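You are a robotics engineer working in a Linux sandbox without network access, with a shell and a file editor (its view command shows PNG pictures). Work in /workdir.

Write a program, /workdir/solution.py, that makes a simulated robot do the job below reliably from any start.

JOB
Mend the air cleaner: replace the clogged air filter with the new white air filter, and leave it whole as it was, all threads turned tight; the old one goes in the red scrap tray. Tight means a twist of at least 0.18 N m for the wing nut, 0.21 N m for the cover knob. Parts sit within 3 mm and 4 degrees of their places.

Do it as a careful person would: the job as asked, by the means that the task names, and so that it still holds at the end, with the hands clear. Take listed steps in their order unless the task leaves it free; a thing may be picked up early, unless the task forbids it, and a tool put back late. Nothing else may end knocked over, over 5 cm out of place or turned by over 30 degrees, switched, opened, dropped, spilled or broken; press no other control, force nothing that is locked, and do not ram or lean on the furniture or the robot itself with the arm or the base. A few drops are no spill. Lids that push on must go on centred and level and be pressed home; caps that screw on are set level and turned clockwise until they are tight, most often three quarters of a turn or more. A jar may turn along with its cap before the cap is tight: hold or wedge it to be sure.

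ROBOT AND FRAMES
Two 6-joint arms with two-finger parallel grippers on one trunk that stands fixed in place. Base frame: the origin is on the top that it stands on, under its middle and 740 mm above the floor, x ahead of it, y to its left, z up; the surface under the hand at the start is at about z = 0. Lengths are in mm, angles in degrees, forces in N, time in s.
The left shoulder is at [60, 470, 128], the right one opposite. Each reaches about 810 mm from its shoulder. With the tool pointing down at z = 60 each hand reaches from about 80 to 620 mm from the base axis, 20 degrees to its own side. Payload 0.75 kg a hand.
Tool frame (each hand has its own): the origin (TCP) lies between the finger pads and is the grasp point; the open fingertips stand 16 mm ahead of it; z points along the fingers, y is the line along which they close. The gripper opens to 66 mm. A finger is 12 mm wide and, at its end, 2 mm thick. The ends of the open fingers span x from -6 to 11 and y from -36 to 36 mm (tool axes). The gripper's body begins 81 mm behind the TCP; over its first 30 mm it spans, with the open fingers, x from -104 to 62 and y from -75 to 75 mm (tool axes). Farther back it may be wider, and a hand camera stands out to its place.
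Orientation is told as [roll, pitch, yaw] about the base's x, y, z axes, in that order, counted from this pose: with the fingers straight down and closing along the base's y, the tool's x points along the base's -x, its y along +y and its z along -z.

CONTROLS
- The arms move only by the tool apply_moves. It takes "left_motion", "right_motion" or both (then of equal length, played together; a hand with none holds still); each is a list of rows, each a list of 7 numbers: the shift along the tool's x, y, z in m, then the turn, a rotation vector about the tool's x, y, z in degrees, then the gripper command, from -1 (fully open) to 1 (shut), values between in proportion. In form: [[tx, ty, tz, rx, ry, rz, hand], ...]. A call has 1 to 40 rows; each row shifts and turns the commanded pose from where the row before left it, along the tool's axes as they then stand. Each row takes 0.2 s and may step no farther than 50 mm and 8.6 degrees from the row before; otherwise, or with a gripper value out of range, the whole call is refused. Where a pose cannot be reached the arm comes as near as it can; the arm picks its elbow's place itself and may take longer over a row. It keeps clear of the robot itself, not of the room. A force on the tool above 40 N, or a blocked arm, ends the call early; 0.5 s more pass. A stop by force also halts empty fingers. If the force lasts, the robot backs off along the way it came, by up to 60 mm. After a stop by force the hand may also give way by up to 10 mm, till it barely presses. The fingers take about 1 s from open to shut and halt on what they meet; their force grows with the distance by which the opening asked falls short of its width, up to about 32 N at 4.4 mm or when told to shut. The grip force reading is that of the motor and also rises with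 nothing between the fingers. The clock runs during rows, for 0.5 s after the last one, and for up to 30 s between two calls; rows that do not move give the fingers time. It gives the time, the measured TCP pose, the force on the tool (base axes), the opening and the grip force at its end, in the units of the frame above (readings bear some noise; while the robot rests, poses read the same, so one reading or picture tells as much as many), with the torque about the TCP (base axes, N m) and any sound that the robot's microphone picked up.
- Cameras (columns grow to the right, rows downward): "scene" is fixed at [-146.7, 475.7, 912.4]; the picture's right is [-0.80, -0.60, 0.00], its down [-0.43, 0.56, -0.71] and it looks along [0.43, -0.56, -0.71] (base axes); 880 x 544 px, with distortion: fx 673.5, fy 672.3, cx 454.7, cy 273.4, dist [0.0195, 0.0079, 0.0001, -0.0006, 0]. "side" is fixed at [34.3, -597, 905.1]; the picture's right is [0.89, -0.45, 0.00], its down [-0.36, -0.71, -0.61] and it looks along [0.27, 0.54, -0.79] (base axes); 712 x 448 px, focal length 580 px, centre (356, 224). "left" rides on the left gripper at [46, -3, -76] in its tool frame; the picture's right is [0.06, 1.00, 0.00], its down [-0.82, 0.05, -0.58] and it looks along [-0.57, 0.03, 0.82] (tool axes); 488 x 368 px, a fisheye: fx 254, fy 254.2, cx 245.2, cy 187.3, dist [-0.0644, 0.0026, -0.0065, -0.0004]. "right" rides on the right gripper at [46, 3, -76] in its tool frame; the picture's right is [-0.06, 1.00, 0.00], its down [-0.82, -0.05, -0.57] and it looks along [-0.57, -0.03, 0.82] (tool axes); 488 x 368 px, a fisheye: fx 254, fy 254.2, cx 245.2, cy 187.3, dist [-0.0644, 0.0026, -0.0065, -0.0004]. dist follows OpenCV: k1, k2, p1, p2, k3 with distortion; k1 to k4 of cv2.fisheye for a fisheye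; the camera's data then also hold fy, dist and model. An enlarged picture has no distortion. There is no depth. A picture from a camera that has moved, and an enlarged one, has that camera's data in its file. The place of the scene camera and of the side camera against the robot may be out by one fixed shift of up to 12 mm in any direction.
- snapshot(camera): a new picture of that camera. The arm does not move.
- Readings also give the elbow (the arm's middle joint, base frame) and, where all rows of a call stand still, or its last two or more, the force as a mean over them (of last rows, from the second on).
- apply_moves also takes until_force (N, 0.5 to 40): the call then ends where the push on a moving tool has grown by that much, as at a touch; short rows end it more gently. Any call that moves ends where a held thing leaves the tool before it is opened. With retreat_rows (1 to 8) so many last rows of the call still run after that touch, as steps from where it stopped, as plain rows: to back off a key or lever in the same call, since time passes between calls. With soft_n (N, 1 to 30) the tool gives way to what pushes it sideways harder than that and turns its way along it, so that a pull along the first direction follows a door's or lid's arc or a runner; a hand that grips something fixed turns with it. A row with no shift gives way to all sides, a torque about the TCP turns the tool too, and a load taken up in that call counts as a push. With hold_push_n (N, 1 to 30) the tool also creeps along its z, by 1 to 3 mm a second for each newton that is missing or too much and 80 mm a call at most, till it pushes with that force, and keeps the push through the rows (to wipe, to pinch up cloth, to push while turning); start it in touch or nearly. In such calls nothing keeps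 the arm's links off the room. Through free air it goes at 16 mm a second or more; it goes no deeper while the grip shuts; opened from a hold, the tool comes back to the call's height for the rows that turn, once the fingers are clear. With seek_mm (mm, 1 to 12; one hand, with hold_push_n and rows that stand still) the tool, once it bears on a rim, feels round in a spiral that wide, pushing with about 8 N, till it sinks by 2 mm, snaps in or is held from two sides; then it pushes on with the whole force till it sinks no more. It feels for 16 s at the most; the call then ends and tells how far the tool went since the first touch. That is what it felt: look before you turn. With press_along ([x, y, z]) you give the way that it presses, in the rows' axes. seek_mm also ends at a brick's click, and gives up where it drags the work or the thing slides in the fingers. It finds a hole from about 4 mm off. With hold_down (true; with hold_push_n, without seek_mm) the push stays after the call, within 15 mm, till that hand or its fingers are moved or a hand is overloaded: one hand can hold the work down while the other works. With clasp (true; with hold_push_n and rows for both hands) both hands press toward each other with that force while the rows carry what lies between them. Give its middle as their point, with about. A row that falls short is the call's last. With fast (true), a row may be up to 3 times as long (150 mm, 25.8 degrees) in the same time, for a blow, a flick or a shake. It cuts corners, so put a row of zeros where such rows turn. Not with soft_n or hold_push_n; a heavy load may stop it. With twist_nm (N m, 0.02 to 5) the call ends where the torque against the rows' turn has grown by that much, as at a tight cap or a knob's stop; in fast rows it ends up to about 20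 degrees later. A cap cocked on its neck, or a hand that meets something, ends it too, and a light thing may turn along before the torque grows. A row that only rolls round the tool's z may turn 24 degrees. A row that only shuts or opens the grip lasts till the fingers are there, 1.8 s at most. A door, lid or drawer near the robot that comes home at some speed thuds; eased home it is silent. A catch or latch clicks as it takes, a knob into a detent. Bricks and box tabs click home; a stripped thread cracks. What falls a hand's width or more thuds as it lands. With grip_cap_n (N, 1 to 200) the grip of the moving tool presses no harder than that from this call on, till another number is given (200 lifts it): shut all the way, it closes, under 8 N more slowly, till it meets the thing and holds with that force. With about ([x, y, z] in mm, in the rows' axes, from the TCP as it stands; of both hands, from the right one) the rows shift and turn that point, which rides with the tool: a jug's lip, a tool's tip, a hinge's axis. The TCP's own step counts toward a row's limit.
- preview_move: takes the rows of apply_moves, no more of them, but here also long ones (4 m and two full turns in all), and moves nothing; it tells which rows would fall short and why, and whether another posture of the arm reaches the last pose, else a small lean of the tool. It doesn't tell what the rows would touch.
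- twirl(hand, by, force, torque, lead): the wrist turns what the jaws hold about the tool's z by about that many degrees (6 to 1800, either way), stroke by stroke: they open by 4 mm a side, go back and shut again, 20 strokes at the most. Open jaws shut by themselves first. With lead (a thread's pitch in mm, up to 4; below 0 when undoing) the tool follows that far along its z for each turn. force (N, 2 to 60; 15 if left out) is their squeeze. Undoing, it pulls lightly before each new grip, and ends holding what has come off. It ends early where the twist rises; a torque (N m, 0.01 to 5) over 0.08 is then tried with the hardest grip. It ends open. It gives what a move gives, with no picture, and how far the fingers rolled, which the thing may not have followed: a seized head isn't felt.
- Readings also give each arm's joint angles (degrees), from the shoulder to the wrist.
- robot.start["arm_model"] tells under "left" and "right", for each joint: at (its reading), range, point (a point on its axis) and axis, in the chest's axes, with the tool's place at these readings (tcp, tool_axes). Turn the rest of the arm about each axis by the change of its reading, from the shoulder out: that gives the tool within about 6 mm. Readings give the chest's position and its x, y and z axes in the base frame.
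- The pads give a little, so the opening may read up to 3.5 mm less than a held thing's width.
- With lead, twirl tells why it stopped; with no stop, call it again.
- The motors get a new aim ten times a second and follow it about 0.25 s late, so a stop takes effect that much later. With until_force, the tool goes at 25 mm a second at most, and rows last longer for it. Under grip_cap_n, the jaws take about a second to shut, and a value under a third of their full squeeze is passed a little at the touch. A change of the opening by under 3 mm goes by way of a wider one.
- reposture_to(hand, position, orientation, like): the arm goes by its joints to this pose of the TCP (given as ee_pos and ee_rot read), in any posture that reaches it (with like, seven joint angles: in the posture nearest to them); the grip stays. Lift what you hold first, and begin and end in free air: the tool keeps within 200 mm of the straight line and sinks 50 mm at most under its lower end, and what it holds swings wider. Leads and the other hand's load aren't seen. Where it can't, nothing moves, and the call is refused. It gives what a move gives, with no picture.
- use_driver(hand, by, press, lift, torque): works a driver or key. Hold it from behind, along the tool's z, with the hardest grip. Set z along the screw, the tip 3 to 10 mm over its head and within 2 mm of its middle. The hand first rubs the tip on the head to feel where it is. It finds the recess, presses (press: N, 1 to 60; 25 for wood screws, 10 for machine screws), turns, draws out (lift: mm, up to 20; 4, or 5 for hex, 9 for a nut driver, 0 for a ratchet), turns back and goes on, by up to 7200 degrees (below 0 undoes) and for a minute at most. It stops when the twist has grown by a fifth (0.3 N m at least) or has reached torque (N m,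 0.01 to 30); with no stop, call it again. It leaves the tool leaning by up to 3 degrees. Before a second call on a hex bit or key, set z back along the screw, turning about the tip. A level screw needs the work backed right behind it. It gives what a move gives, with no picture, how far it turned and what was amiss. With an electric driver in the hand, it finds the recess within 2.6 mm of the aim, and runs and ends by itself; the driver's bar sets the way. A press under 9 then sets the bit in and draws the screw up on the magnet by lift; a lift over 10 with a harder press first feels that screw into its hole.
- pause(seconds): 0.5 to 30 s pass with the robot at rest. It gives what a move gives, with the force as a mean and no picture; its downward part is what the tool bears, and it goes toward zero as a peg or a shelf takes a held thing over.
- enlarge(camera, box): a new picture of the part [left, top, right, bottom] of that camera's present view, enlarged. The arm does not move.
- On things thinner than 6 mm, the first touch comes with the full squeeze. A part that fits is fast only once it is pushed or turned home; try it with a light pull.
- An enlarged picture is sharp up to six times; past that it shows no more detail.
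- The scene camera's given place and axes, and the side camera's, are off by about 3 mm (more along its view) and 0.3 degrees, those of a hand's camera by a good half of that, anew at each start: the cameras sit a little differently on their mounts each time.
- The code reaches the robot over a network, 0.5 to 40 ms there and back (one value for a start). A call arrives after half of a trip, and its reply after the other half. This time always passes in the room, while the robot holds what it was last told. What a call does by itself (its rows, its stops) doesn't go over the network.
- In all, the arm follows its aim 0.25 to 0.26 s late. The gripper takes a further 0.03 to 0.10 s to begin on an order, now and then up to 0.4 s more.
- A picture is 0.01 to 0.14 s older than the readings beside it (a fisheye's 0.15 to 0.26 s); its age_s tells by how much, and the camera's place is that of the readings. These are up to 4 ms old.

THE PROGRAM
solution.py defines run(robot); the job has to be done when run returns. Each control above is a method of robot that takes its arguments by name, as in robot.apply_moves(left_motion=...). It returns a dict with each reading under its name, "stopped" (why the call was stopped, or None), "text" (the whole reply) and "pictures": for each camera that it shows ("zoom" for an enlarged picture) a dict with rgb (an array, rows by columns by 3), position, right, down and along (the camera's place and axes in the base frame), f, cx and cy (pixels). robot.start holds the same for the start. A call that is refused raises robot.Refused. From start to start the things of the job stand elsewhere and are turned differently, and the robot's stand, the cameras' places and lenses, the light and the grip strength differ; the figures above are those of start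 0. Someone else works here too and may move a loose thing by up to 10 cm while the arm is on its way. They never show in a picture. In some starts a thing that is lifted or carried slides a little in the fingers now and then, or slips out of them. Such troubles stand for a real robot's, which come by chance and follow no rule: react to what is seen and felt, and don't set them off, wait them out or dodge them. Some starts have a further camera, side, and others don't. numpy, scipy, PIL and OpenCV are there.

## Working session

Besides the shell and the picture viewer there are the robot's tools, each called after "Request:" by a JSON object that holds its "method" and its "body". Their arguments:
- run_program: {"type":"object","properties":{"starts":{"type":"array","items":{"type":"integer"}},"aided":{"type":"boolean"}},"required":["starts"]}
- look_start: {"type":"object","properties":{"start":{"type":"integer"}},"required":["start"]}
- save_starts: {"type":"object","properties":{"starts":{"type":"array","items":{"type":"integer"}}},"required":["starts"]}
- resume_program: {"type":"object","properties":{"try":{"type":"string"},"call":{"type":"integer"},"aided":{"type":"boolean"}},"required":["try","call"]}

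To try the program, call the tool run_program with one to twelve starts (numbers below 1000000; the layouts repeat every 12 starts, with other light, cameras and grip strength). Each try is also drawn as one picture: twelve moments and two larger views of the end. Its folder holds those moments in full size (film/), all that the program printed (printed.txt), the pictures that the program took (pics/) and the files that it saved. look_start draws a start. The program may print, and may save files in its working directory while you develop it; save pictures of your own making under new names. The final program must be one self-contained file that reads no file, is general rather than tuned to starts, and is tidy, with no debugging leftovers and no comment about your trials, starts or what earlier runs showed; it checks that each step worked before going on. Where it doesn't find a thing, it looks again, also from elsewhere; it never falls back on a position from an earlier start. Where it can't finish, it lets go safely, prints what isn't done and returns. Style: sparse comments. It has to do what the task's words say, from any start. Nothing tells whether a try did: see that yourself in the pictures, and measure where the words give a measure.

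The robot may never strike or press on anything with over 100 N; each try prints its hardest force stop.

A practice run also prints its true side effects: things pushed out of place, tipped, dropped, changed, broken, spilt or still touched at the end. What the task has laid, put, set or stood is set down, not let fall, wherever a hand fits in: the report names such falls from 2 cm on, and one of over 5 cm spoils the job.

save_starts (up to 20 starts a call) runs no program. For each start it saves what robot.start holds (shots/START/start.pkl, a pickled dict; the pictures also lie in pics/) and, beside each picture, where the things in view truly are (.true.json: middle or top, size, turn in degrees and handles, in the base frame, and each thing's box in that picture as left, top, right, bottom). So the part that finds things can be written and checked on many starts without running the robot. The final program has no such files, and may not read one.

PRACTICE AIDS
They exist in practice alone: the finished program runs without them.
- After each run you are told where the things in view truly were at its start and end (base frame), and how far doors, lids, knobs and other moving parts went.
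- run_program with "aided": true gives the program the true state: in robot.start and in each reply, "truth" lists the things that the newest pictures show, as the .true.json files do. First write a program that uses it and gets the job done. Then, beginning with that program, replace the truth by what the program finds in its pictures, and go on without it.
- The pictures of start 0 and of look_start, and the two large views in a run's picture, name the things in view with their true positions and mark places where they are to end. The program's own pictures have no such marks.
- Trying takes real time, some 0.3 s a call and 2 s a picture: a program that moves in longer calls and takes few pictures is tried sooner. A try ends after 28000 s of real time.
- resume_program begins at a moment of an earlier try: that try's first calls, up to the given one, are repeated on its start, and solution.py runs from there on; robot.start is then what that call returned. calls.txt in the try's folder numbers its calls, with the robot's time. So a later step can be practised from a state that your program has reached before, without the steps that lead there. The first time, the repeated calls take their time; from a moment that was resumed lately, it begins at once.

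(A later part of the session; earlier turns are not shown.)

```bash
cd /workdir && wc -l src/*.py && cat src/e_job.py
```

```text
  106 src/a_geom.py
   75 src/b_models.py
  184 src/c_vision.py
   53 src/c_zmap.py
  208 src/d_hand.py
  562 src/e_job.py
 1188 total

# ---------------------------------------------------------------- the job

@dataclass(eq=False)
class Part:
    name: str
    shape: list
    seat: float = 0         # height of its foot in the cleaner
    hold: float = 0         # height of the TCP above its foot
    width: float = 0        # between the fingers
    clear: float = OPEN     # opening of the fingers that clears it
    period: float = 0       # angle after which it is gripped alike; 0 if round
    bore: float = 0         # height above its foot at which its hole meets the stud
    pitch: float = 0
    thread: float = 0       # how far it rises before its thread lets go
    torque: float = 0       # what the wrist must read when it is tight, friction included
    white: bool = None      # tells the two filters apart
    frame: np.ndarray = None

    @property
    def height(self):
        return max(points[:, 2].max() for points, _ in self.shape)

    @property
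    def radius(self):
        return max(norm(points[:, :2]).max() for points, _ in self.shape)

    def yaws(self, step):
        return np.arange(0, self.period or 1, step)

    def match(self, view, guess, slack, reach=16):
        match = fit(view, self.shape, guess, slack, reach)
        if self.white is not None:
            top = view.pick(view.image, view.project(carry(match.frame, revolve((21, self.height)))))
            if self.white != (np.median(top) > 0.73 * np.percentile(view.image[::4, ::4], 75)):
                return Match(guess, 0.0)
        return match


BENCH = ((-60, -600), (600, 600))
WORK_RANGE = 565.0
# Below this height a loose thing may be in the way.
TALLEST = 100.0
# The middle of the fingers lies this far from the TCP along the tool's x.
PAD = 2.0


class Job:
    def __init__(self, robot):
        self.robot = robot
        self.hands = [Hand(robot, side) for side in ("left", "right")]
        self.new = Part("new filter", NEW_FILTER, seat=72, hold=44, width=54, white=True)
        self.old = Part("clogged filter", OLD_FILTER, seat=72, hold=44, width=54, white=False)
        self.plate = Part("filter plate", PLATE, seat=122, hold=19.5, width=22, clear=40)
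        self.nut = Part("wing nut", NUT, seat=135, hold=21, width=15, clear=46, period=180,
                        pitch=1.25, thread=7.5, torque=0.33)
        self.cover = Part("cover", COVER, seat=72, hold=90, width=51, bore=85)
        self.knob = Part("cover knob", KNOB, seat=160, hold=22, width=28, clear=44, period=60,
                         pitch=1.0, thread=7.0, torque=0.37)
        self.tray = Part("scrap tray", TRAY, period=180)
        fittings = [self.plate, self.nut, self.cover, self.knob]
        self.mounted = [self.old, *fittings]
        self.todo = [*((self.remove, part) for part in fittings[::-1]), (self.scrap, self.old),
                     *((self.install, part) for part in (self.new, *fittings))]
        self.relief = Relief()
        self.cleaner = self.worker = self.fallen = None

    # ---- finding things

    def overviews(self):
        """Pictures of the bench, each with a way to make views: from the fixed cameras, then from the hands."""
        for camera in ("scene", "side"):
            if camera in self.robot.start["pictures"]:
                picture = self.robot.snapshot(camera=camera)["pictures"][camera]
                gains = white_balance(picture["rgb"])
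                yield camera, picture, lambda shot: View(shot, gains, camera_pose(shot))
        for swing_in, reach in ((65, 330), (30, 260), (95, 280)):
            for hand in self.hands:
                yaw = -swing_in * np.sign(hand.shoulder[1])
                self.travel(hand, upright(hand.shoulder * [1, 1, 0], yaw) @ pose((reach, 0, 320), DOWN))
                hand.rest()
                yield hand.side, self.robot.snapshot(camera=hand.side)["pictures"][hand.side], hand.view

    def search(self, part, step, wanted=None):
        """Where on the bench a part stands. Any other place is preferred to the one where it was missed."""
        corners = np.vstack([points for points, _ in part.shape])
        slack, found = (10, 10, 3, 0.5, 0.5, 8), []
        for camera, picture, make_view in self.overviews():
            view = make_view(picture)
            guesses = scan(view, part.shape, BENCH, step, part.yaws(15), wanted, 6)
            matches = [part.match(view, guess, slack, 8) for guess in guesses]
            for rank in np.argsort([0.04 * rank - match.quality for rank, match in enumerate(matches)])[:3]:
                guess = matches[rank].frame
                pixels = view.project(carry(guess, corners))
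                middle, half = (pixels.min(0) + pixels.max(0)) / 2, np.ptp(pixels, axis=0).max() * 0.6 + 35
                box = np.clip([middle - half, middle + half], 0, view.size).astype(int).ravel().tolist()
                zoom = make_view(self.robot.enlarge(camera=camera, box=box)["pictures"]["zoom"])
                match = part.match(zoom, guess, slack, 4 * zoom.focal[0] / view.focal[0])
                if match.quality > FAIR:
                    found.append(upright(match.frame[:3, 3] * [1, 1, 0], bearing(match.frame[:3, 0])))
                    if part.frame is None or apart(found[-1], part.frame) > 25:
                        return found[-1]
        if found:
            return found[0]
        raise Failure(f"the {part.name} was not found")

    def find(self, part):
        colour = RED if part in (self.tray, self.cover) else None
        part.frame = self.search(part, np.clip(part.radius / 8, 2.5, 9), colour)

    def assembly(self, unsure=None):
        """The cleaner's shape as it now stands."""
        shape = list(BASE)
        for part in self.mounted:
            if part not in self.in_hand():
                frame = upright(UP * part.seat) if part.frame is None else inverse(self.cleaner) @ part.frame
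                shape += placed(blank(part.shape) if part is unsure else part.shape, frame)
        return shape if self.knob in self.mounted else shape + STUD

    def observe(self, hand, unsure=None):
        """Looks at the cleaner, and so learns where the hand truly is."""
        view, shape = hand.look(), self.assembly(unsure)
        match = fit(view, shape, self.cleaner, (3, 3, 3, 1, 1, 1), 12)
        if match.quality < GOOD and not hand.part:
            eye = pose(view.frame[:3, 3])
            guesses = [eye @ pose(rotation=turn(tilt)) @ inverse(eye) @ self.cleaner
                       for tilt in block(range(-9, 10, 3), range(-9, 10, 3), [0])]
            match = best_fit(view, shape, [match.frame, *guesses], (15, 15, 10, 4, 4, 6), 20)
        if match.quality < FAIR:
            raise Mishap("the cleaner was not recognised")
        hand.correct(view, self.cleaner @ inverse(match.frame))
        return view

    def inspect(self, hand, part):
        """Measures the topmost part on the stud. Returns how well it was seen."""
        view = self.observe(hand, unsure=part)
        if part is not self.knob:
            stud = revolve((3, part.frame[2, 3] + 0.6 * part.height), (3, STUD_TIP))
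            view.hide(placed([Piece(stud, None)], self.cleaner))
        slack = (1, 1, 3, 1, 1, 10) if part.pitch else (2, 2, 3, 2, 2, 10)
        match = fit(view, part.shape, part.frame, slack, 12)
        if match.quality < SURE:
            guesses = [self.on_stud(part.seat + gap, yaw) for gap in (0, 4, 8) for yaw in part.yaws(15)]
            match = best([match, best_fit(view, part.shape, guesses, slack)])
        if match.quality >= FAIR:
            part.frame = match.frame
        return match.quality

    def gap(self, hand, part):
        """How far the topmost part stands above its seat."""
        if self.inspect(hand, part) < FAIR:
            raise Mishap(f"the {part.name} was not seen on the stud")
        return part.frame[2, 3] - part.seat

    def spot(self, view, part, span):
        """The best match for a part that stands on the bench within span of where it was."""
        for other in self.loose():
            if apart(other.frame, part.frame) > other.radius:
                view.hide(placed(other.shape, other.frame))
        slack = (8, 8, 4, 2, 2, 10)
        match = part.match(view, part.frame, slack)
        if match.quality < SURE:
            area = part.frame[:2, 3] + [[-span], [span]]
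            guesses = scan(view, part.shape, area, np.clip(part.radius / 9, 2, 7), part.yaws(15))
            match = best(part.match(view, guess, slack) for guess in [match.frame, *guesses])
        return match

    def sight(self, hand, part):
        """Brings the hand over a part on the bench and measures where it is."""
        lowest = max(part.hold, part.height + 16) + (hand.part.hold if hand.part else 0) + 20
        for _ in range(3):
            for height, span in ((lowest + part.radius / 2, 40), (lowest + 130, 125)):
                if hand.distance(part.frame[:3, 3]) > WORK_RANGE + 25:
                    raise Mishap(f"the {part.name} is out of the {hand.side} hand's reach")
                self.travel(hand, shifted(self.grip_on_bench(hand, part), UP * (height - part.hold)))
                match = self.spot(hand.look(), part, span)
                if match.quality > GOOD:
                    moved = apart(match.frame, part.frame)
                    part.frame = match.frame
                    if span < 100 and moved < 30:
                        return
                    break
            else:
                self.retreat(hand)
                self.find(part)
        raise Mishap(f"the {part.name} was not seen from near")

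    def survey(self):
        for camera in ("scene", "side"):
            picture = self.robot.start["pictures"].get(camera)
            if picture:
                self.relief.carve(View(picture, white_balance(picture["rgb"]), camera_pose(picture)))
        self.cleaner = self.search(Part("air cleaner", self.assembly(), period=360), 7, RED)
        for part in self.mounted:
            part.frame = self.cleaner @ upright(UP * part.seat)
        self.find(self.new)
        self.find(self.tray)
        self.worker = self.nearest(self.cleaner)
        self.calibrate(self.worker)

    def calibrate(self, hand):
        """Looks all round from over the cleaner, to learn where the hand truly is and where there is room."""
        for wrist in (0, -120, 120):
            self.travel(hand, self.over_cleaner(hand, 235, wrist))
            view, shape = self.observe(hand), self.assembly()
            # Which end of the base is the long one is hard to tell from afar.
            ends = [self.cleaner, self.cleaner @ upright((0, 0, 0), 180)]
            self.cleaner = max(ends, key=lambda end: fit(view, shape, end, (3, 3, 3, 1, 1, 1), 12).quality)
            self.relief.carve(hand.view(self.robot.snapshot(camera=hand.side)["pictures"][hand.side]))

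    # ---- getting about

    def nearest(self, frame):
        return min(self.hands, key=lambda hand: hand.distance(frame[:3, 3]))

    def other(self, hand):
        return self.hands[hand is self.hands[0]]

    def in_hand(self):
        return [hand.part for hand in self.hands]

    def loose(self):
        parts = (self.tray, self.new, self.old, self.plate, self.nut, self.cover, self.knob)
        return [part for part in parts if part.frame is not None and part not in self.mounted + self.in_hand()]

    def heights(self, margin, without=None):
        shapes = [placed(part.shape, part.frame) for part in self.loose() if part is not without]
        if self.cleaner is not None:
            shapes.append(placed(self.assembly(), self.cleaner))
        return self.relief.heights(sum(shapes, []), margin)

    def travel(self, hand, target):
        """Goes to the target over whatever lies between, with the other hand out of the way."""
        if target is not hand.home and apart(self.other(hand).pose, self.other(hand).home) > 40:
            self.retreat(self.other(hand))
        start, end = hand.pose[:3, 3], target[:3, 3]
        foot = -hand.part.hold if hand.part else -16
        if apart(hand.pose, target) > 25 or abs(hand.wrist_at(target) - hand.wrist) > 30:
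            underside = revolve((0, foot), (20, foot), (40, foot), (60, 15), (80, 45), (100, 81), (128, 81), n=24)
            swept = np.linspace(start, end, 40)[:, None] * [1, 1, 0] + underside
            level = np.clip((self.heights(10)(swept) - underside[:, 2]).max() + 20, TALLEST - foot, 300)
            if start[2] < level - 3:
                hand.move(shifted(hand.pose, UP * (level - start[2])))
            above = shifted(target, UP * max(0, max(level, start[2] - 60) - end[2]))
            hand.turn_to(above)
            hand.move(above)
        unsure = min(TALLEST - foot, hand.pose[2, 3]) - end[2]
        hand.move(shifted(target, UP * max(unsure, 0)))
        if unsure > 0 and hand.feel(-unsure, force=11):
            self.relief.occupy(end, 40, TALLEST)
            hand.rise(40)
            raise Mishap(f"something is in the {hand.side} hand's way")

    def retreat(self, hand):
        self.travel(hand, hand.home)

    def on_stud(self, height, yaw=0.0):
        return upright(self.cleaner[:3, 3] + UP * height, yaw)

    def over_cleaner(self, hand, height, wrist=None):
        """A tool pose on the stud's axis, by default with the camera where it sees most of the base."""
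        heading = bearing(self.cleaner[:3, 3] - hand.shoulder)
        if wrist is None:
            wrist = np.clip(wrap(heading - bearing(self.cleaner[:3, 1])), -110, 110)
        return self.on_stud(height, heading - wrist) @ pose(rotation=DOWN)

    def hover(self, hand, part):
        """Brings the open hand over the topmost part on the stud."""
        hand.opening = OPEN
        self.travel(hand, self.over_cleaner(hand, max(part.frame[2, 3] + part.height + 40, STUD_TIP + 25)))

    def grips(self, hand, part, frame):
        """The tool poses, within the wrist's range, that grip a part at this frame."""
        options = [frame @ upright(UP * part.hold, yaw) @ pose((PAD, 0, 0), DOWN)
                   for yaw in np.arange(0, 360, part.period or 15)]
        return [grip for grip in options if abs(hand.wrist_at(grip)) < 160]

    def crowding(self, hulls, without=None):
        """How deep the points of each hull lie in or near things."""
        return sum(weight * np.clip(self.heights(margin, without)(hulls) - hulls[..., 2], 0, 30).sum(-1)
                   for margin, weight in ((0, 4), (15, 1.5), (35, 0.5)))

    def roomiest(self, hand, tools, without=None):
        crowding = self.crowding(np.array([carry(tool, HAND_HULL) for tool in tools]), without)
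        return tools[np.argmin(crowding + [abs(hand.wrist_at(tool)) / 10 for tool in tools])]

    def grip_on_bench(self, hand, part):
        standing = upright(part.frame[:3, 3], bearing(part.frame[:3, 0]))
        return self.roomiest(hand, self.grips(hand, part, standing), part)

    def free_place(self, part, hands, near):
        """A bare place on the bench where these hands can set a part down and take it up again."""
        places = block(np.arange(100, 490, 10), np.arange(-500, 510, 10), [0])
        for hand in hands:
            places = places[(hand.distance(places) > 220) & (hand.distance(places) < WORK_RANGE)]
        places = places[self.heights(part.radius + 5)(places) == 0]
        if not len(places):
            raise Failure(f"there is no room to set the {part.name} down")
        hulls = [carry(upright(UP * part.hold, yaw) @ pose(rotation=DOWN), HAND_HULL) for yaw in range(0, 360, 15)]
        reach = hands[0].distance(places)
        cost = norm(places - near) + 0.3 * reach + 2 * np.maximum(reach - 490, 0)
        cost += self.crowding(places[:, None, None] + hulls).min(1)
        cost += sum(120 * (self.heights(part.radius + margin)(places) > 0) for margin in (15, 25, 40))
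        # The strip that both hands reach is kept free for passing parts over.
        cost += 150 * (self.other(hands[0]).distance(places) < WORK_RANGE + 50 + 1.5 * part.height)
        return places[np.argmin(cost)]

    # ---- handling parts

    def grip(self, hand, part, target):
        """Closes on a part from wherever the open hand stands over it."""
        if hand.pose[2, 3] > target[2, 3] + 5:
            above = target @ pose(-UP * (part.height + 22 - part.hold))
            hand.opening = part.clear
            hand.turn_to(above)
            hand.approach(above)
            hand.feel(target[2, 3] - hand.pose[2, 3], force=8, way=target[:3, 2])
            if hand.pose[2, 3] > target[2, 3] + 4:
                hand.rise(30)
                raise Mishap(f"the fingers did not get round the {part.name}")
        else:
            hand.turn_to(target)
            if norm(change_between(hand.pose, target) * [1, 1, 0.7, 0.5, 0.5, 0.1]) > 1.5:
                hand.approach(target, 0.9)
        if not hand.close_on(part):
            hand.rise(30)
            raise Mishap(f"the fingers missed the {part.name}")

    def pick_up(self, hand, part):
        hand.opening = OPEN
        self.sight(hand, part)
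        self.grip(hand, part, self.grip_on_bench(hand, part))
        hand.rise(20)

    def set_down(self, hand, place):
        part = hand.part
        options = [hand.tool_for(upright(place, yaw)) for yaw in range(0, 360, 15)]
        tool = self.roomiest(hand, [option for option in options if abs(hand.wrist_at(option)) < 150])
        yaw = bearing((tool @ hand.grasp)[:3, 0])
        self.travel(hand, shifted(tool, UP * 45))
        hand.look()
        hand.approach(hand.tool_for(upright(place + UP * 22, yaw)), 2.5)
        if not hand.feel(-50) or hand.held[2, 3] > place[2] + 14:
            self.relief.occupy(place, 30, 30)
            hand.rise(30)
            raise Mishap(f"the {part.name} did not come to stand")
        hand.release()
        hand.rise(part.height - part.hold + 45)

    def fetch(self, hand, part):
        """Gets a loose part into this hand; the other hand brings it over if it is out of reach."""
        helper = self.other(hand)
        if part not in self.in_hand() and hand.distance(part.frame[:3, 3]) > WORK_RANGE:
            self.pick_up(helper, part)
        if helper.part is part:
            self.set_down(helper, self.free_place(part, [hand, helper], part.frame[:3, 3] * [1, 0, 0]))
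        if hand.part is not part:
            self.pick_up(hand, part)

    def grip_on_stud(self, hand, part, wrist):
        """Grips the topmost part with the wrist as near to this angle as can be."""
        frame = part.frame
        if tilt_of(frame) < 6:
            centre = self.cleaner[:3, 3] if part.pitch else carry(frame, UP * part.hold)
            frame = upright([*centre[:2], frame[2, 3]], bearing(frame[:3, 0]))
        grips = self.grips(hand, part, frame)
        self.grip(hand, part, min(grips, key=lambda grip: abs(hand.wrist_at(grip) - wrist)))

    def undo(self, hand, part, turns):
        while turns > 0:
            self.grip_on_stud(hand, part, WRIST_SPAN)
            angle = WRIST_SPAN + hand.wrist
            hand.roll(-angle, rise=angle / 360 * part.pitch)
            hand.release()
            self.gap(hand, part)
            turns -= (angle - 25 * (part is self.nut)) / 360

    def take_off(self, part):
        """Lifts the topmost part off the stud, undoing its thread first if it has one."""
        hand = self.worker
        self.hover(hand, part)
        gap = self.gap(hand, part)
        if part.pitch:
            self.undo(hand, part, max(part.thread - max(gap, 0), 0) / part.pitch + 0.5)
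        for force in (13, 17, 21):
            self.grip_on_stud(hand, part, hand.wrist_at(self.over_cleaner(hand, 0)))
            hand.rise(4)
            if not hand.feel(10, force):
                break
            hand.rise(-4)
            hand.release()
            self.gap(hand, part)
            self.undo(hand, part, 1 if part.pitch else 0)
        else:
            raise Mishap(f"the {part.name} does not come off")
        hand.rise(STUD_TIP + 18 - hand.held[2, 3])
        self.mounted.remove(part)

    def line_up(self, hand, height, yaw, tolerance):
        """Brings the held part's foot to this height and its hole onto the stud's axis."""
        for _ in range(4):
            hand.approach(hand.tool_for(self.on_stud(height, yaw)), 0.4)
            self.observe(hand)
            if apart(hand.held @ pose(UP * hand.part.bore), self.cleaner) < tolerance and tilt_of(hand.held) < 1.2:
                break

    def put_on(self, part):
        """Lowers the held part over the stud till it rests."""
        hand = self.worker
        yaw = bearing((self.over_cleaner(hand, 0) @ hand.grasp)[:3, 0])
        self.travel(hand, hand.tool_for(self.on_stud(STUD_TIP + 25, yaw)))
        self.observe(hand)
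        height = STUD_TIP + 7 - part.bore
        if part.bore:
            self.line_up(hand, STUD_TIP + 7, yaw, 2)
            if hand.feel(10 - part.bore, force=11):
                hand.rise(15)
                raise Mishap(f"the {part.name} does not go over the filter")
        for _ in range(4):
            self.line_up(hand, height, yaw, 0.6)
            hand.feel(part.seat - height - 12)
            if hand.held[2, 3] < part.seat + part.thread + 2.5:
                hand.release()
                self.mounted.append(part)
                return
            hand.move(hand.tool_for(self.on_stud(height + 5, yaw)))
        raise Mishap(f"the {part.name} does not go onto the stud")

    def tighten(self, part):
        """Screws a part down. Returns the torque that it held, or 0 if it never came tight."""
        hand = self.worker
        turns = self.gap(hand, part) / part.pitch + 3
        while turns > 0:
            self.grip_on_stud(hand, part, -WRIST_SPAN)
            hand.rise(-2)
            angle = WRIST_SPAN - hand.wrist
            stopped = hand.roll(angle, rise=-angle / 360 * part.pitch, rate=10, twist_nm=part.torque - 0.05)
            torque = hand.twist_to(part.torque) if stopped else 0
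            hand.release()
            if torque >= part.torque:
                return torque
            hand.rise(2)
            self.gap(hand, part)
            turns -= angle / 360
        return 0

    # ---- the steps; each goes on from whatever state a mishap has left

    def remove(self, part):
        hand = self.worker
        if part in self.mounted:
            self.take_off(part)
        if hand.part:
            self.set_down(hand, self.free_place(part, [hand], self.cleaner[:3, 3]))

    def scrap(self, part):
        if part in self.mounted:
            self.take_off(part)
        hand = self.worker
        if hand.distance(self.tray.frame[:3, 3]) > WORK_RANGE:
            hand = self.nearest(self.tray.frame)
        self.fetch(hand, part)
        self.sight(hand, self.tray)
        self.set_down(hand, self.tray.frame[:3, 3] + 4 * UP)
        self.sight(hand, part)
        self.sight(hand, self.tray)
        inside = np.abs(inverse(self.tray.frame) @ part.frame)[:3, 3]
        if (inside > (40, 55, 14)).any():
            raise Mishap(f"the {part.name} is not in the tray")

    def install(self, part):
        hand = self.worker
        if part in self.mounted:
            self.hover(hand, part)
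        else:
            self.fetch(hand, part)
            self.put_on(part)
        torque = self.tighten(part) if part.pitch else 0
        hand.rise(30)
        self.hover(hand, part)
        off = np.hypot(self.gap(hand, part), apart(part.frame, self.cleaner))
        if torque < part.torque or off > 2.5 or tilt_of(part.frame) > 3:
            self.take_off(part)
            raise Mishap(f"the {part.name} did not sit right")
        print(f"{part.name}: {off:.1f} mm off its seat" + (f", tight at {torque:.2f} N m" if torque else ""))

    def recover(self):
        """Lets go of what is on the stud, and finds a part that has slipped out of the fingers."""
        for hand in self.hands:
            part = hand.part
            if hand.slipped:
                hand.rest(1.0)
                hand.girth, hand.slipped = hand.width, False
                on_stud = apart(hand.pose, self.cleaner) < 15 and hand.pose[2, 3] < STUD_TIP + 16
                if hand.width < 2 or on_stud:
                    hand.release()
                    hand.rise(25)
                    self.fallen = hand, part
            elif part in self.mounted:
                hand.feel(part.seat - hand.held[2, 3] - 5)
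                hand.release()
        if self.fallen:
            self.locate(*self.fallen)
            self.fallen = None

    def locate(self, hand, part):
        """Looks for a fallen part on the stud, then on the bench."""
        yaw = bearing(part.frame[:3, 0])
        below = upright(part.frame[:3, 3] * [1, 1, 0], yaw)
        if apart(below, self.cleaner) < 25:
            part.frame = self.on_stud(part.seat + 10, yaw)
            self.mounted = [*(other for other in self.mounted if other is not part), part]
            self.hover(hand, part)
            if self.inspect(hand, part) > GOOD:
                return
            self.mounted.remove(part)
        part.frame = below
        if apart(below, self.cleaner) < 130:
            self.retreat(hand)
            self.find(part)
        self.sight(hand if hand.distance(part.frame[:3, 3]) < WORK_RANGE else self.other(hand), part)

    def persist(self, step, *args):
        for _ in range(6):
            try:
                self.recover()
                return step(*args)
            except Mishap as mishap:
                print(f"Trying again: {mishap}")
        raise Failure("too many tries went wrong")

    def mend(self):
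        if self.worker is None:
            self.persist(self.survey)
        while self.todo:
            self.persist(*self.todo[0])
            del self.todo[0]

    def withdraw(self):
        """Sets down what is held and takes the hands clear."""
        for hand in self.hands:
            with suppress(Failure, Mishap, self.robot.Refused):
                if hand.part and not hand.slipped and hand.part not in self.mounted:
                    self.set_down(hand, self.free_place(hand.part, [hand], hand.pose[:3, 3]))
            with suppress(Mishap, self.robot.Refused):
                if hand.part and not hand.slipped:
                    hand.feel(-hand.held[2, 3] - 10)
            if hand.part:
                hand.release()
        for hand in self.hands:
            with suppress(Mishap, self.robot.Refused):
                self.retreat(hand)


def run(robot):
    job = Job(robot)
    try:
        job.mend()
    except (Failure, robot.Refused) as failure:
        print(f"Stopped: {failure}.")
        print("Not done:", ", ".join(f"{step.__name__} the {part.name}" for step, part in job.todo))
    job.withdraw()
```

```bash
cd /workdir && cat src/d_hand.py && cat devtail.py && cat build.py
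```

```text
# ---------------------------------------------------------------- hands

OPEN = 66.0
ARM_REACH = 598.0
WRIST_SPAN = 158.0
WRIST_CENTRE = np.array([0.0, 0.0, -200.0])
LOOK_BOX = [120, 0, 370, 250]
# Points on the underside of the fingers and of the gripper's body, in the tool's frame.
HAND_HULL = np.vstack([block((-6, 11), (-36, 36), [16]), block((-15, 15), (-56, 56), [-15]),
                       block((-15, 15), (-75, 75), [-45]), block(np.linspace(-104, 62, 7), (-75, -25, 25, 75), [-81])])


class Hand:
    """One arm. Its pose is its reading put right by what its camera has seen."""

    def __init__(self, robot, side):
        start = robot.start
        self.robot, self.side = robot, side
        self.shoulder = np.add(start["chest position"], start["arm_model"][side]["point"][1])
        self.note(start)
        self.aim = self.reading
        self.home = pose(self.shoulder * [1, 1, 0] + [240, 0, 330], DOWN)
        self.opening = OPEN
        self.eye = self.given_eye = inverse(self.reading) @ camera_pose(start["pictures"][side])
        self.eye_shifts = []
        self.gains = None
        self.error = np.zeros(6)
        self.lag = np.zeros(6)
        self.part = self.grasp = None
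        self.girth, self.slipped = 0.0, False

    def note(self, reply):
        rotation = Rotation.from_euler("xyz", reply[self.side + "_ee_rot"], degrees=True).as_matrix()
        self.reading = pose(reply[self.side + "_ee_pos"], rotation @ DOWN)
        self.width = reply[self.side + "_gripper_width"]
        self.twist = -np.dot(reply[self.side + "_ft_torque"], self.reading[:3, 2])

    def rest(self, seconds=0.6):
        self.note(self.robot.pause(seconds=seconds))

    @property
    def pose(self):
        return nudged(self.reading, self.error)

    @property
    def wrist(self):
        return self.wrist_at(self.reading)

    @property
    def held(self):
        return self.pose @ self.grasp

    @property
    def friction(self):
        """The force that the joints of a nearly straight arm add to the reading."""
        return np.interp(norm(carry(self.reading, WRIST_CENTRE) - self.shoulder), (555, 590), (0, 7))

    def correct(self, view, correction):
        """Takes on that the view was truly taken from a corrected pose."""
        self.error = change_between(self.reading, correction @ self.pose)
        view.frame = correction @ view.frame

    def distance(self, point):
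        return norm((point - self.shoulder)[..., :2])

    def wrist_at(self, frame):
        return wrap(bearing(frame[:3, 3] - self.shoulder) - bearing(-frame[:3, 0]))

    def aim_for(self, target):
        """The command that brings the tool to a true pose, leaning outward if it lies too far off."""
        aim = nudged(nudged(target, -self.error), self.lag)
        axis = unit(np.cross(aim[:3, 3] - self.shoulder, UP))
        for _ in range(45):
            if norm(carry(aim, WRIST_CENTRE) - self.shoulder) > ARM_REACH:
                aim = nudged(aim, np.r_[0, 0, 0, axis])
        return aim

    def follow(self, path, **guard):
        """Moves the aim through these poses. Returns whether the guard stopped it; any other stop is raised."""
        for first in range(0, len(path), 40):
            frames = [self.aim, *path[first:first + 40]]
            steps = [inverse(a) @ b for a, b in zip(frames, frames[1:])]
            rows = [np.r_[s[:3, 3] / 1000, turn_vector(s[:3, :3]), 1 - 2 * self.opening / OPEN].tolist() for s in steps]
            reply = self.robot.apply_moves(**{self.side + "_motion": rows}, **guard)
            self.note(reply)
            self.aim, stop = frames[-1], reply["stopped"]
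            if stop and "now the measured" in reply["text"]:
                self.aim = self.reading
            elif stop:
                passed = [frame for a, b in zip(frames, frames[1:]) for frame in line(a, b, 0.3)]
                self.aim = min(passed, key=lambda frame: norm(change_between(frame, self.reading)))
            if self.part and self.width < self.girth - 5:
                self.slipped = True
                raise Mishap(f"the {self.part.name} slipped")
            if stop and "asked" not in stop:
                raise Mishap(f"the {self.side} hand was stopped")
            if stop:
                return True
        return False

    def move(self, target):
        self.follow(line(self.aim, self.aim_for(target), 25 if self.part else 35))

    def rise(self, height):
        self.follow(line(self.aim, shifted(self.aim, UP * height), 10))

    def roll(self, angle, rise=0.0, rate=23.0, **guard):
        count = int(abs(angle) / rate) + 1
        step = pose(-UP * rise / count, turn(UP * angle / count))
        return self.follow([self.aim @ np.linalg.matrix_power(step, k + 1) for k in range(count)], **guard)

    def turn_to(self, target):
        angle = self.wrist_at(self.aim_for(target)) - self.wrist_at(self.aim)
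        if abs(angle) > 12:
            self.roll(angle)

    def approach(self, target, tolerance=0.6):
        """Comes down on the target, each time the same way so that friction acts alike, till it is met."""
        for attempt, leeway in enumerate((1, 1, 1, 2, 3, 4, 5)):
            aim = self.aim_for(target)
            above = shifted(aim, 14 * UP + 4 * unit(np.cross(UP, aim[:3, 3] - self.shoulder)))
            self.follow([*line(self.aim, above, 20), *line(above, aim, 5), aim])
            self.lag += (0.7 if attempt else 1) * (change_between(self.reading, self.aim) - self.lag)
            miss = change_between(self.pose, target)
            if norm(miss * [1, 1, 0.5, 0.5, 0.5, 0.15]) < tolerance * leeway:
                break

    def feel(self, rise, force=5.0, way=UP):
        """Goes up or down by so much. Returns whether something held it back on the way."""
        goal = self.pose[2, 3] + rise
        for _ in range(6):
            before = self.pose[2, 3]
            if (goal - before) * np.sign(rise) < 0.8:
                break
            end = shifted(self.aim, way / way[2] * (goal - before))
            stopped = self.follow([*line(self.aim, end, 5), end], until_force=force + self.friction)
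            if stopped and abs(before - self.pose[2, 3]) < 1:
                return True
        return False

    def twist_to(self, torque):
        """Turns on in small steps till the wrist reads this torque at rest. Returns the highest reading."""
        highest = 0.0
        while highest < torque and self.wrist < WRIST_SPAN + 6:
            self.roll(4)
            self.rest()
            if self.twist < highest - 0.1:
                break
            highest = max(highest, self.twist)
        return highest

    def set_jaws(self, opening):
        self.opening = opening
        self.follow([self.aim])

    def close_on(self, part):
        self.set_jaws(0)
        if not -4.5 < self.width - part.width < 3:
            self.set_jaws(part.clear)
            return False
        self.part, self.grasp, self.girth = part, inverse(self.pose) @ part.frame, self.width
        return True

    def release(self):
        part, self.part = self.part, None
        part.frame = self.held
        self.set_jaws(part.clear)

    def tool_for(self, frame):
        """The pose of the tool that puts the held part at this frame."""
        return frame @ inverse(self.grasp)

    def view(self, picture):
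        if self.gains is None:
            self.gains = white_balance(picture["rgb"])
        view = View(picture, self.gains, self.pose @ self.eye)
        view.hide(placed(fingers(self.width), self.pose))
        return view

    def place_eye(self, picture):
        """Tells from the open fingers in a picture how far the camera sits off its given place."""
        view = View(picture, 1.0, self.given_eye)
        match = fit(view, fingertips(self.width), np.eye(4), (3, 3, 3, 0.02, 0.02, 0.02), 20)
        if match.quality > 0.7:
            self.eye_shifts.append(match.frame[:3, 3])
            self.eye = shifted(self.given_eye, -np.median(self.eye_shifts, 0))

    def look(self):
        """An enlarged picture taken at rest. It also tells how a held part sits in the fingers."""
        self.rest()
        picture = self.robot.enlarge(camera=self.side, box=LOOK_BOX)["pictures"]["zoom"]
        if self.width > OPEN - 1 and len(self.eye_shifts) < 3:
            self.place_eye(picture)
        view = self.view(picture)
        if self.part:
            shape = self.part.shape
            match = fit(view, shape, self.held, (3, 3, 3, 2, 2, 6))
            if match.quality < SURE:
                yaws = (-25, 0, 25) if self.part.period else (0,)
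                slid = [self.pose @ pose((0, 0, z), turn((0, lean, 0))) @ self.grasp @ upright((0, 0, 0), yaw)
                        for z in (0, 5, 10) for lean in (-8, 0, 8) for yaw in yaws]
                other = best_fit(view, shape, slid, (4, 4, 4, 5, 5, 8), 20)
                match = other if other.quality > match.quality + 0.04 else match
            if match.quality >= FAIR:
                self.grasp = inverse(self.pose) @ match.frame
            view.hide(placed(shape, self.held))
        return view



# ================================================================ development only
import sys, time, pickle, traceback, os, zlib
np.set_printoptions(precision=2, suppress=True, linewidth=200)
_print = print
_L = {"n": 0, "t": 0, "truth": {}, "views": 0}
def log(*a):
    with open("log.txt", "a") as f: _print(f"[{_L['n']} {_L['t']:.0f}]", *a, file=f)
def show(F): return f"{F[:3,3]} tilt {np.degrees(F[:2,2])} yaw {bearing(F[:3,0]):.1f}"
_TN = {"new filter": "white air filter", "clogged filter": "clogged air filter", "cover": "air cleaner cover", "scrap tray": "red scrap tray"}
def tru(part):
    t = _L["truth"].get(_TN.get(part.name, part.name))
    if not t or "centre" not in t: return ""
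    return f"TRUE {t['centre'][:2]} foot {t['foot_top_z'][0]} yaw {t['yaw']} tilt {t['tilt']}"
class Proxy:
    def __init__(s, r): s.r = r; s.start = r.start; s.Refused = r.Refused
    def __getattr__(s, name):
        def call(**kw):
            rep = getattr(s.r, name)(**kw); _L["n"] += 1; _L["t"] = rep.get("t", _L["t"]); _L["rep"] = rep
            for t in rep.get("truth") or []: _L["truth"][t["name"]] = t
            if name == "apply_moves":
                k = "left" if "left_motion" in kw else "right"; rows = np.array(kw[k + "_motion"])
                g = {a: b for a, b in kw.items() if "motion" not in a}
                log(f"      {k[0]} {len(rows)} rows d{rows[:,:3].sum(0)*1000} r{rows[:,5].sum():.0f} {g or ''} p{rep[k+'_ee_pos']} q6 {rep[k+'_joint angles'][-1]} F{rep[k+'_force']} T{rep[k+'_ft_torque'][2]*100:.0f} w{rep[k+'_gripper_width']}", rep["stopped"] or "",
                    "")
            odd = [l for l in rep.get("text", "").split("\n") if any(x in l.lower() for x in ("sound", "heard", "short", "click", "thud", "crack"))]
            if odd: log("NOTE", *odd)
            return rep
        return call
_fit = fit
_best = best
def best(ms):
    ms = list(ms); m = _best(ms); _L["q"] = f"q{m.quality*100:.0f} view {_L['n']} (best of {len(ms)})"; return m
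def _cur(): return _L.get("view")
def _wrap(cls, name, after=None):
    f = getattr(cls, name)
    def g(self, *a, **k):
        d = [x.name if isinstance(x, Part) else x.side if isinstance(x, Hand) else "" if isinstance(x, (np.ndarray, list, View)) else x for x in a]
        if after is None: log(f"> {name}", *d)
        r = f(self, *a, **k)
        if after: log(f"  {name}:", after(self, r, *a))
        return r
    g.__name__ = name; setattr(cls, name, g)
def _keep(view, shape, m, kind):
    if not hasattr(view, "id"):
        _L["views"] += 1; view.id = _L["n"]
    os.makedirs("fits", exist_ok=True)
    _L.setdefault("fits", {}).setdefault(view.id, []).append(([(np.float32(a), b) for a, b in shape], m.frame, m.quality, np.packbits(view.hidden), view.frame))
    pickle.dump(dict(fits=_L["fits"][view.id], focal=view.focal, centre=view.centre, truth=dict(_L["truth"]), image=cv2.imencode(".png", np.uint8(np.clip(view.image + .5, 0, 255)))[1]), open(f"fits/{view.id:04d}.pkl", "wb"))
    _L["q"] = f"q{m.quality*100:.0f} view {view.id}"
def fit(view, shape, guess, slack, reach=16):
    m = _fit(view, shape, guess, slack, reach)
    if reach != 8: _keep(view, shape, m, "fit")
    return m
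def best_fit(view, shape, guesses, slack, reach=16):
    m = max((_fit(view, shape, g, slack, reach) for g in guesses), key=lambda m: m.quality); _keep(view, shape, m, "best"); _L["q"] += " (wide)"; return m
for _n in ("take_off", "remove", "install", "scrap", "fetch", "pick_up", "put_on", "undo", "sight", "find", "retreat", "set_down", "locate", "withdraw"): _wrap(Job, _n)
_wrap(Job, "search", lambda s, r, *a: f"{a[0].name} {show(r)} {_L['q']}")
_wrap(Job, "observe", lambda s, r, h, *a: f"err {h.error} {_L['q']}" + (f" held {show(inverse(s.cleaner) @ h.pose @ h.grasp)}" if h.part else ""))
_wrap(Job, "inspect", lambda s, r, h, p, *a: f"{p.name} {show(inverse(s.cleaner) @ p.frame)} {_L['q']} {tru(p)}")
_wrap(Job, "spot", lambda s, r, v, p, *a: f"{p.name} {show(r.frame)} {_L['q']} {tru(p)}")
_wrap(Job, "calibrate", lambda s, r, h: f"eye shifts {np.array(h.eye_shifts).round(1).tolist()} err {h.error}")
_wrap(Job, "free_place", lambda s, r, *a: r)
_wrap(Hand, "look", lambda s, r: f"in hand {show(inverse(s.grasp))} {_L['q']} {tru(s.part)}" if s.part else "")
_wrap(Hand, "approach", lambda s, r, t, *a: f"miss {change_between(s.pose, t)} lag {s.lag}")
_wrap(Hand, "feel", lambda s, r, *a: f"{r} z {s.pose[2,3]:.1f}" + (f" foot {s.held[2,3]:.1f}" if s.part else ""))
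_wrap(Hand, "twist_to", lambda s, r, *a: f"{r:.2f}")
_wrap(Job, "tighten", lambda s, r, p: f"{p.name} {r:.2f}")
def print(*a): log("PRINT", *a); _print(*a)
_PARTS = ("new", "old", "plate", "nut", "cover", "knob", "tray")
_HF = ("aim", "home", "reading", "opening", "width", "twist", "eye", "eye_shifts", "gains", "error", "lag", "grasp", "girth", "slipped")
def _dump(j):
    nm = {id(getattr(j, n)): n for n in _PARTS}; st = {k: v for k, v in j.robot.start.items() if k not in ("text", "truth")}
    st["pictures"] = {c: {**p, "rgb": None} for c, p in st["pictures"].items()}
    d = dict(start=st, frames={n: getattr(j, n).frame for n in _PARTS}, mounted=[nm[id(p)] for p in j.mounted], top=np.int16(j.relief.top), cleaner=j.cleaner, worker=j.hands.index(j.worker), todo=len(j.todo),
             hands=[{**{f: getattr(h, f) for f in _HF}, "part": nm.get(id(h.part))} for h in j.hands], n=_L["n"], fallen=j.fallen and (j.hands.index(j.fallen[0]), nm[id(j.fallen[1])]))
    os.makedirs("states", exist_ok=True); open(f"states/{_L['n']:04d}.z", "wb").write(zlib.compress(pickle.dumps(d)))
_recover, _init = Job.recover, Job.__init__
def _rec(j):
    if j.worker: _dump(j)
    _recover(j)
Job.recover = _rec
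def _ini(j, robot):
    d = pickle.loads(zlib.decompress(_STATE)) if "_STATE" in globals() else None
    if d: robot.start = d["start"]
    _init(j, robot)
    if not d: return
    for n in _PARTS: getattr(j, n).frame = d["frames"][n]
    j.mounted = [getattr(j, n) for n in d["mounted"]]; j.relief.top = np.float64(d["top"]); j.cleaner = d["cleaner"]; j.worker = j.hands[d["worker"]]; j.todo = j.todo[-d["todo"]:]
    for h, s in zip(j.hands, d["hands"]): vars(h).update(s, part=s["part"] and getattr(j, s["part"]))
    j.fallen = d["fallen"] and (j.hands[d["fallen"][0]], getattr(j, d["fallen"][1])); _L["n"] = d["n"]
Job.__init__ = _ini
_run = run
def run(robot):
    t0 = time.process_time()
    try:
        (experiment if "experiment" in globals() else _run)(Proxy(robot))
    except Exception:
        log(traceback.format_exc()); _print(traceback.format_exc().strip().split("\n")[-1][:200])
    _print("calls", _L["n"], "t", _L["t"], "cpu", round(time.process_time() - t0))
import glob,sys
s=''.join(open(f).read() for f in sorted(glob.glob('/workdir/src/*.py')))
if 'final' not in sys.argv:
    s+=open('/workdir/devtail.py').read()
    for a in sys.argv[1:]: s+=f'\n_STATE = {open(a,"rb").read()!r}\n' if a.endswith('.z') else open(a).read()
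open('/workdir/solution.py','w').write(s)
compile(s,'solution.py','exec')
```

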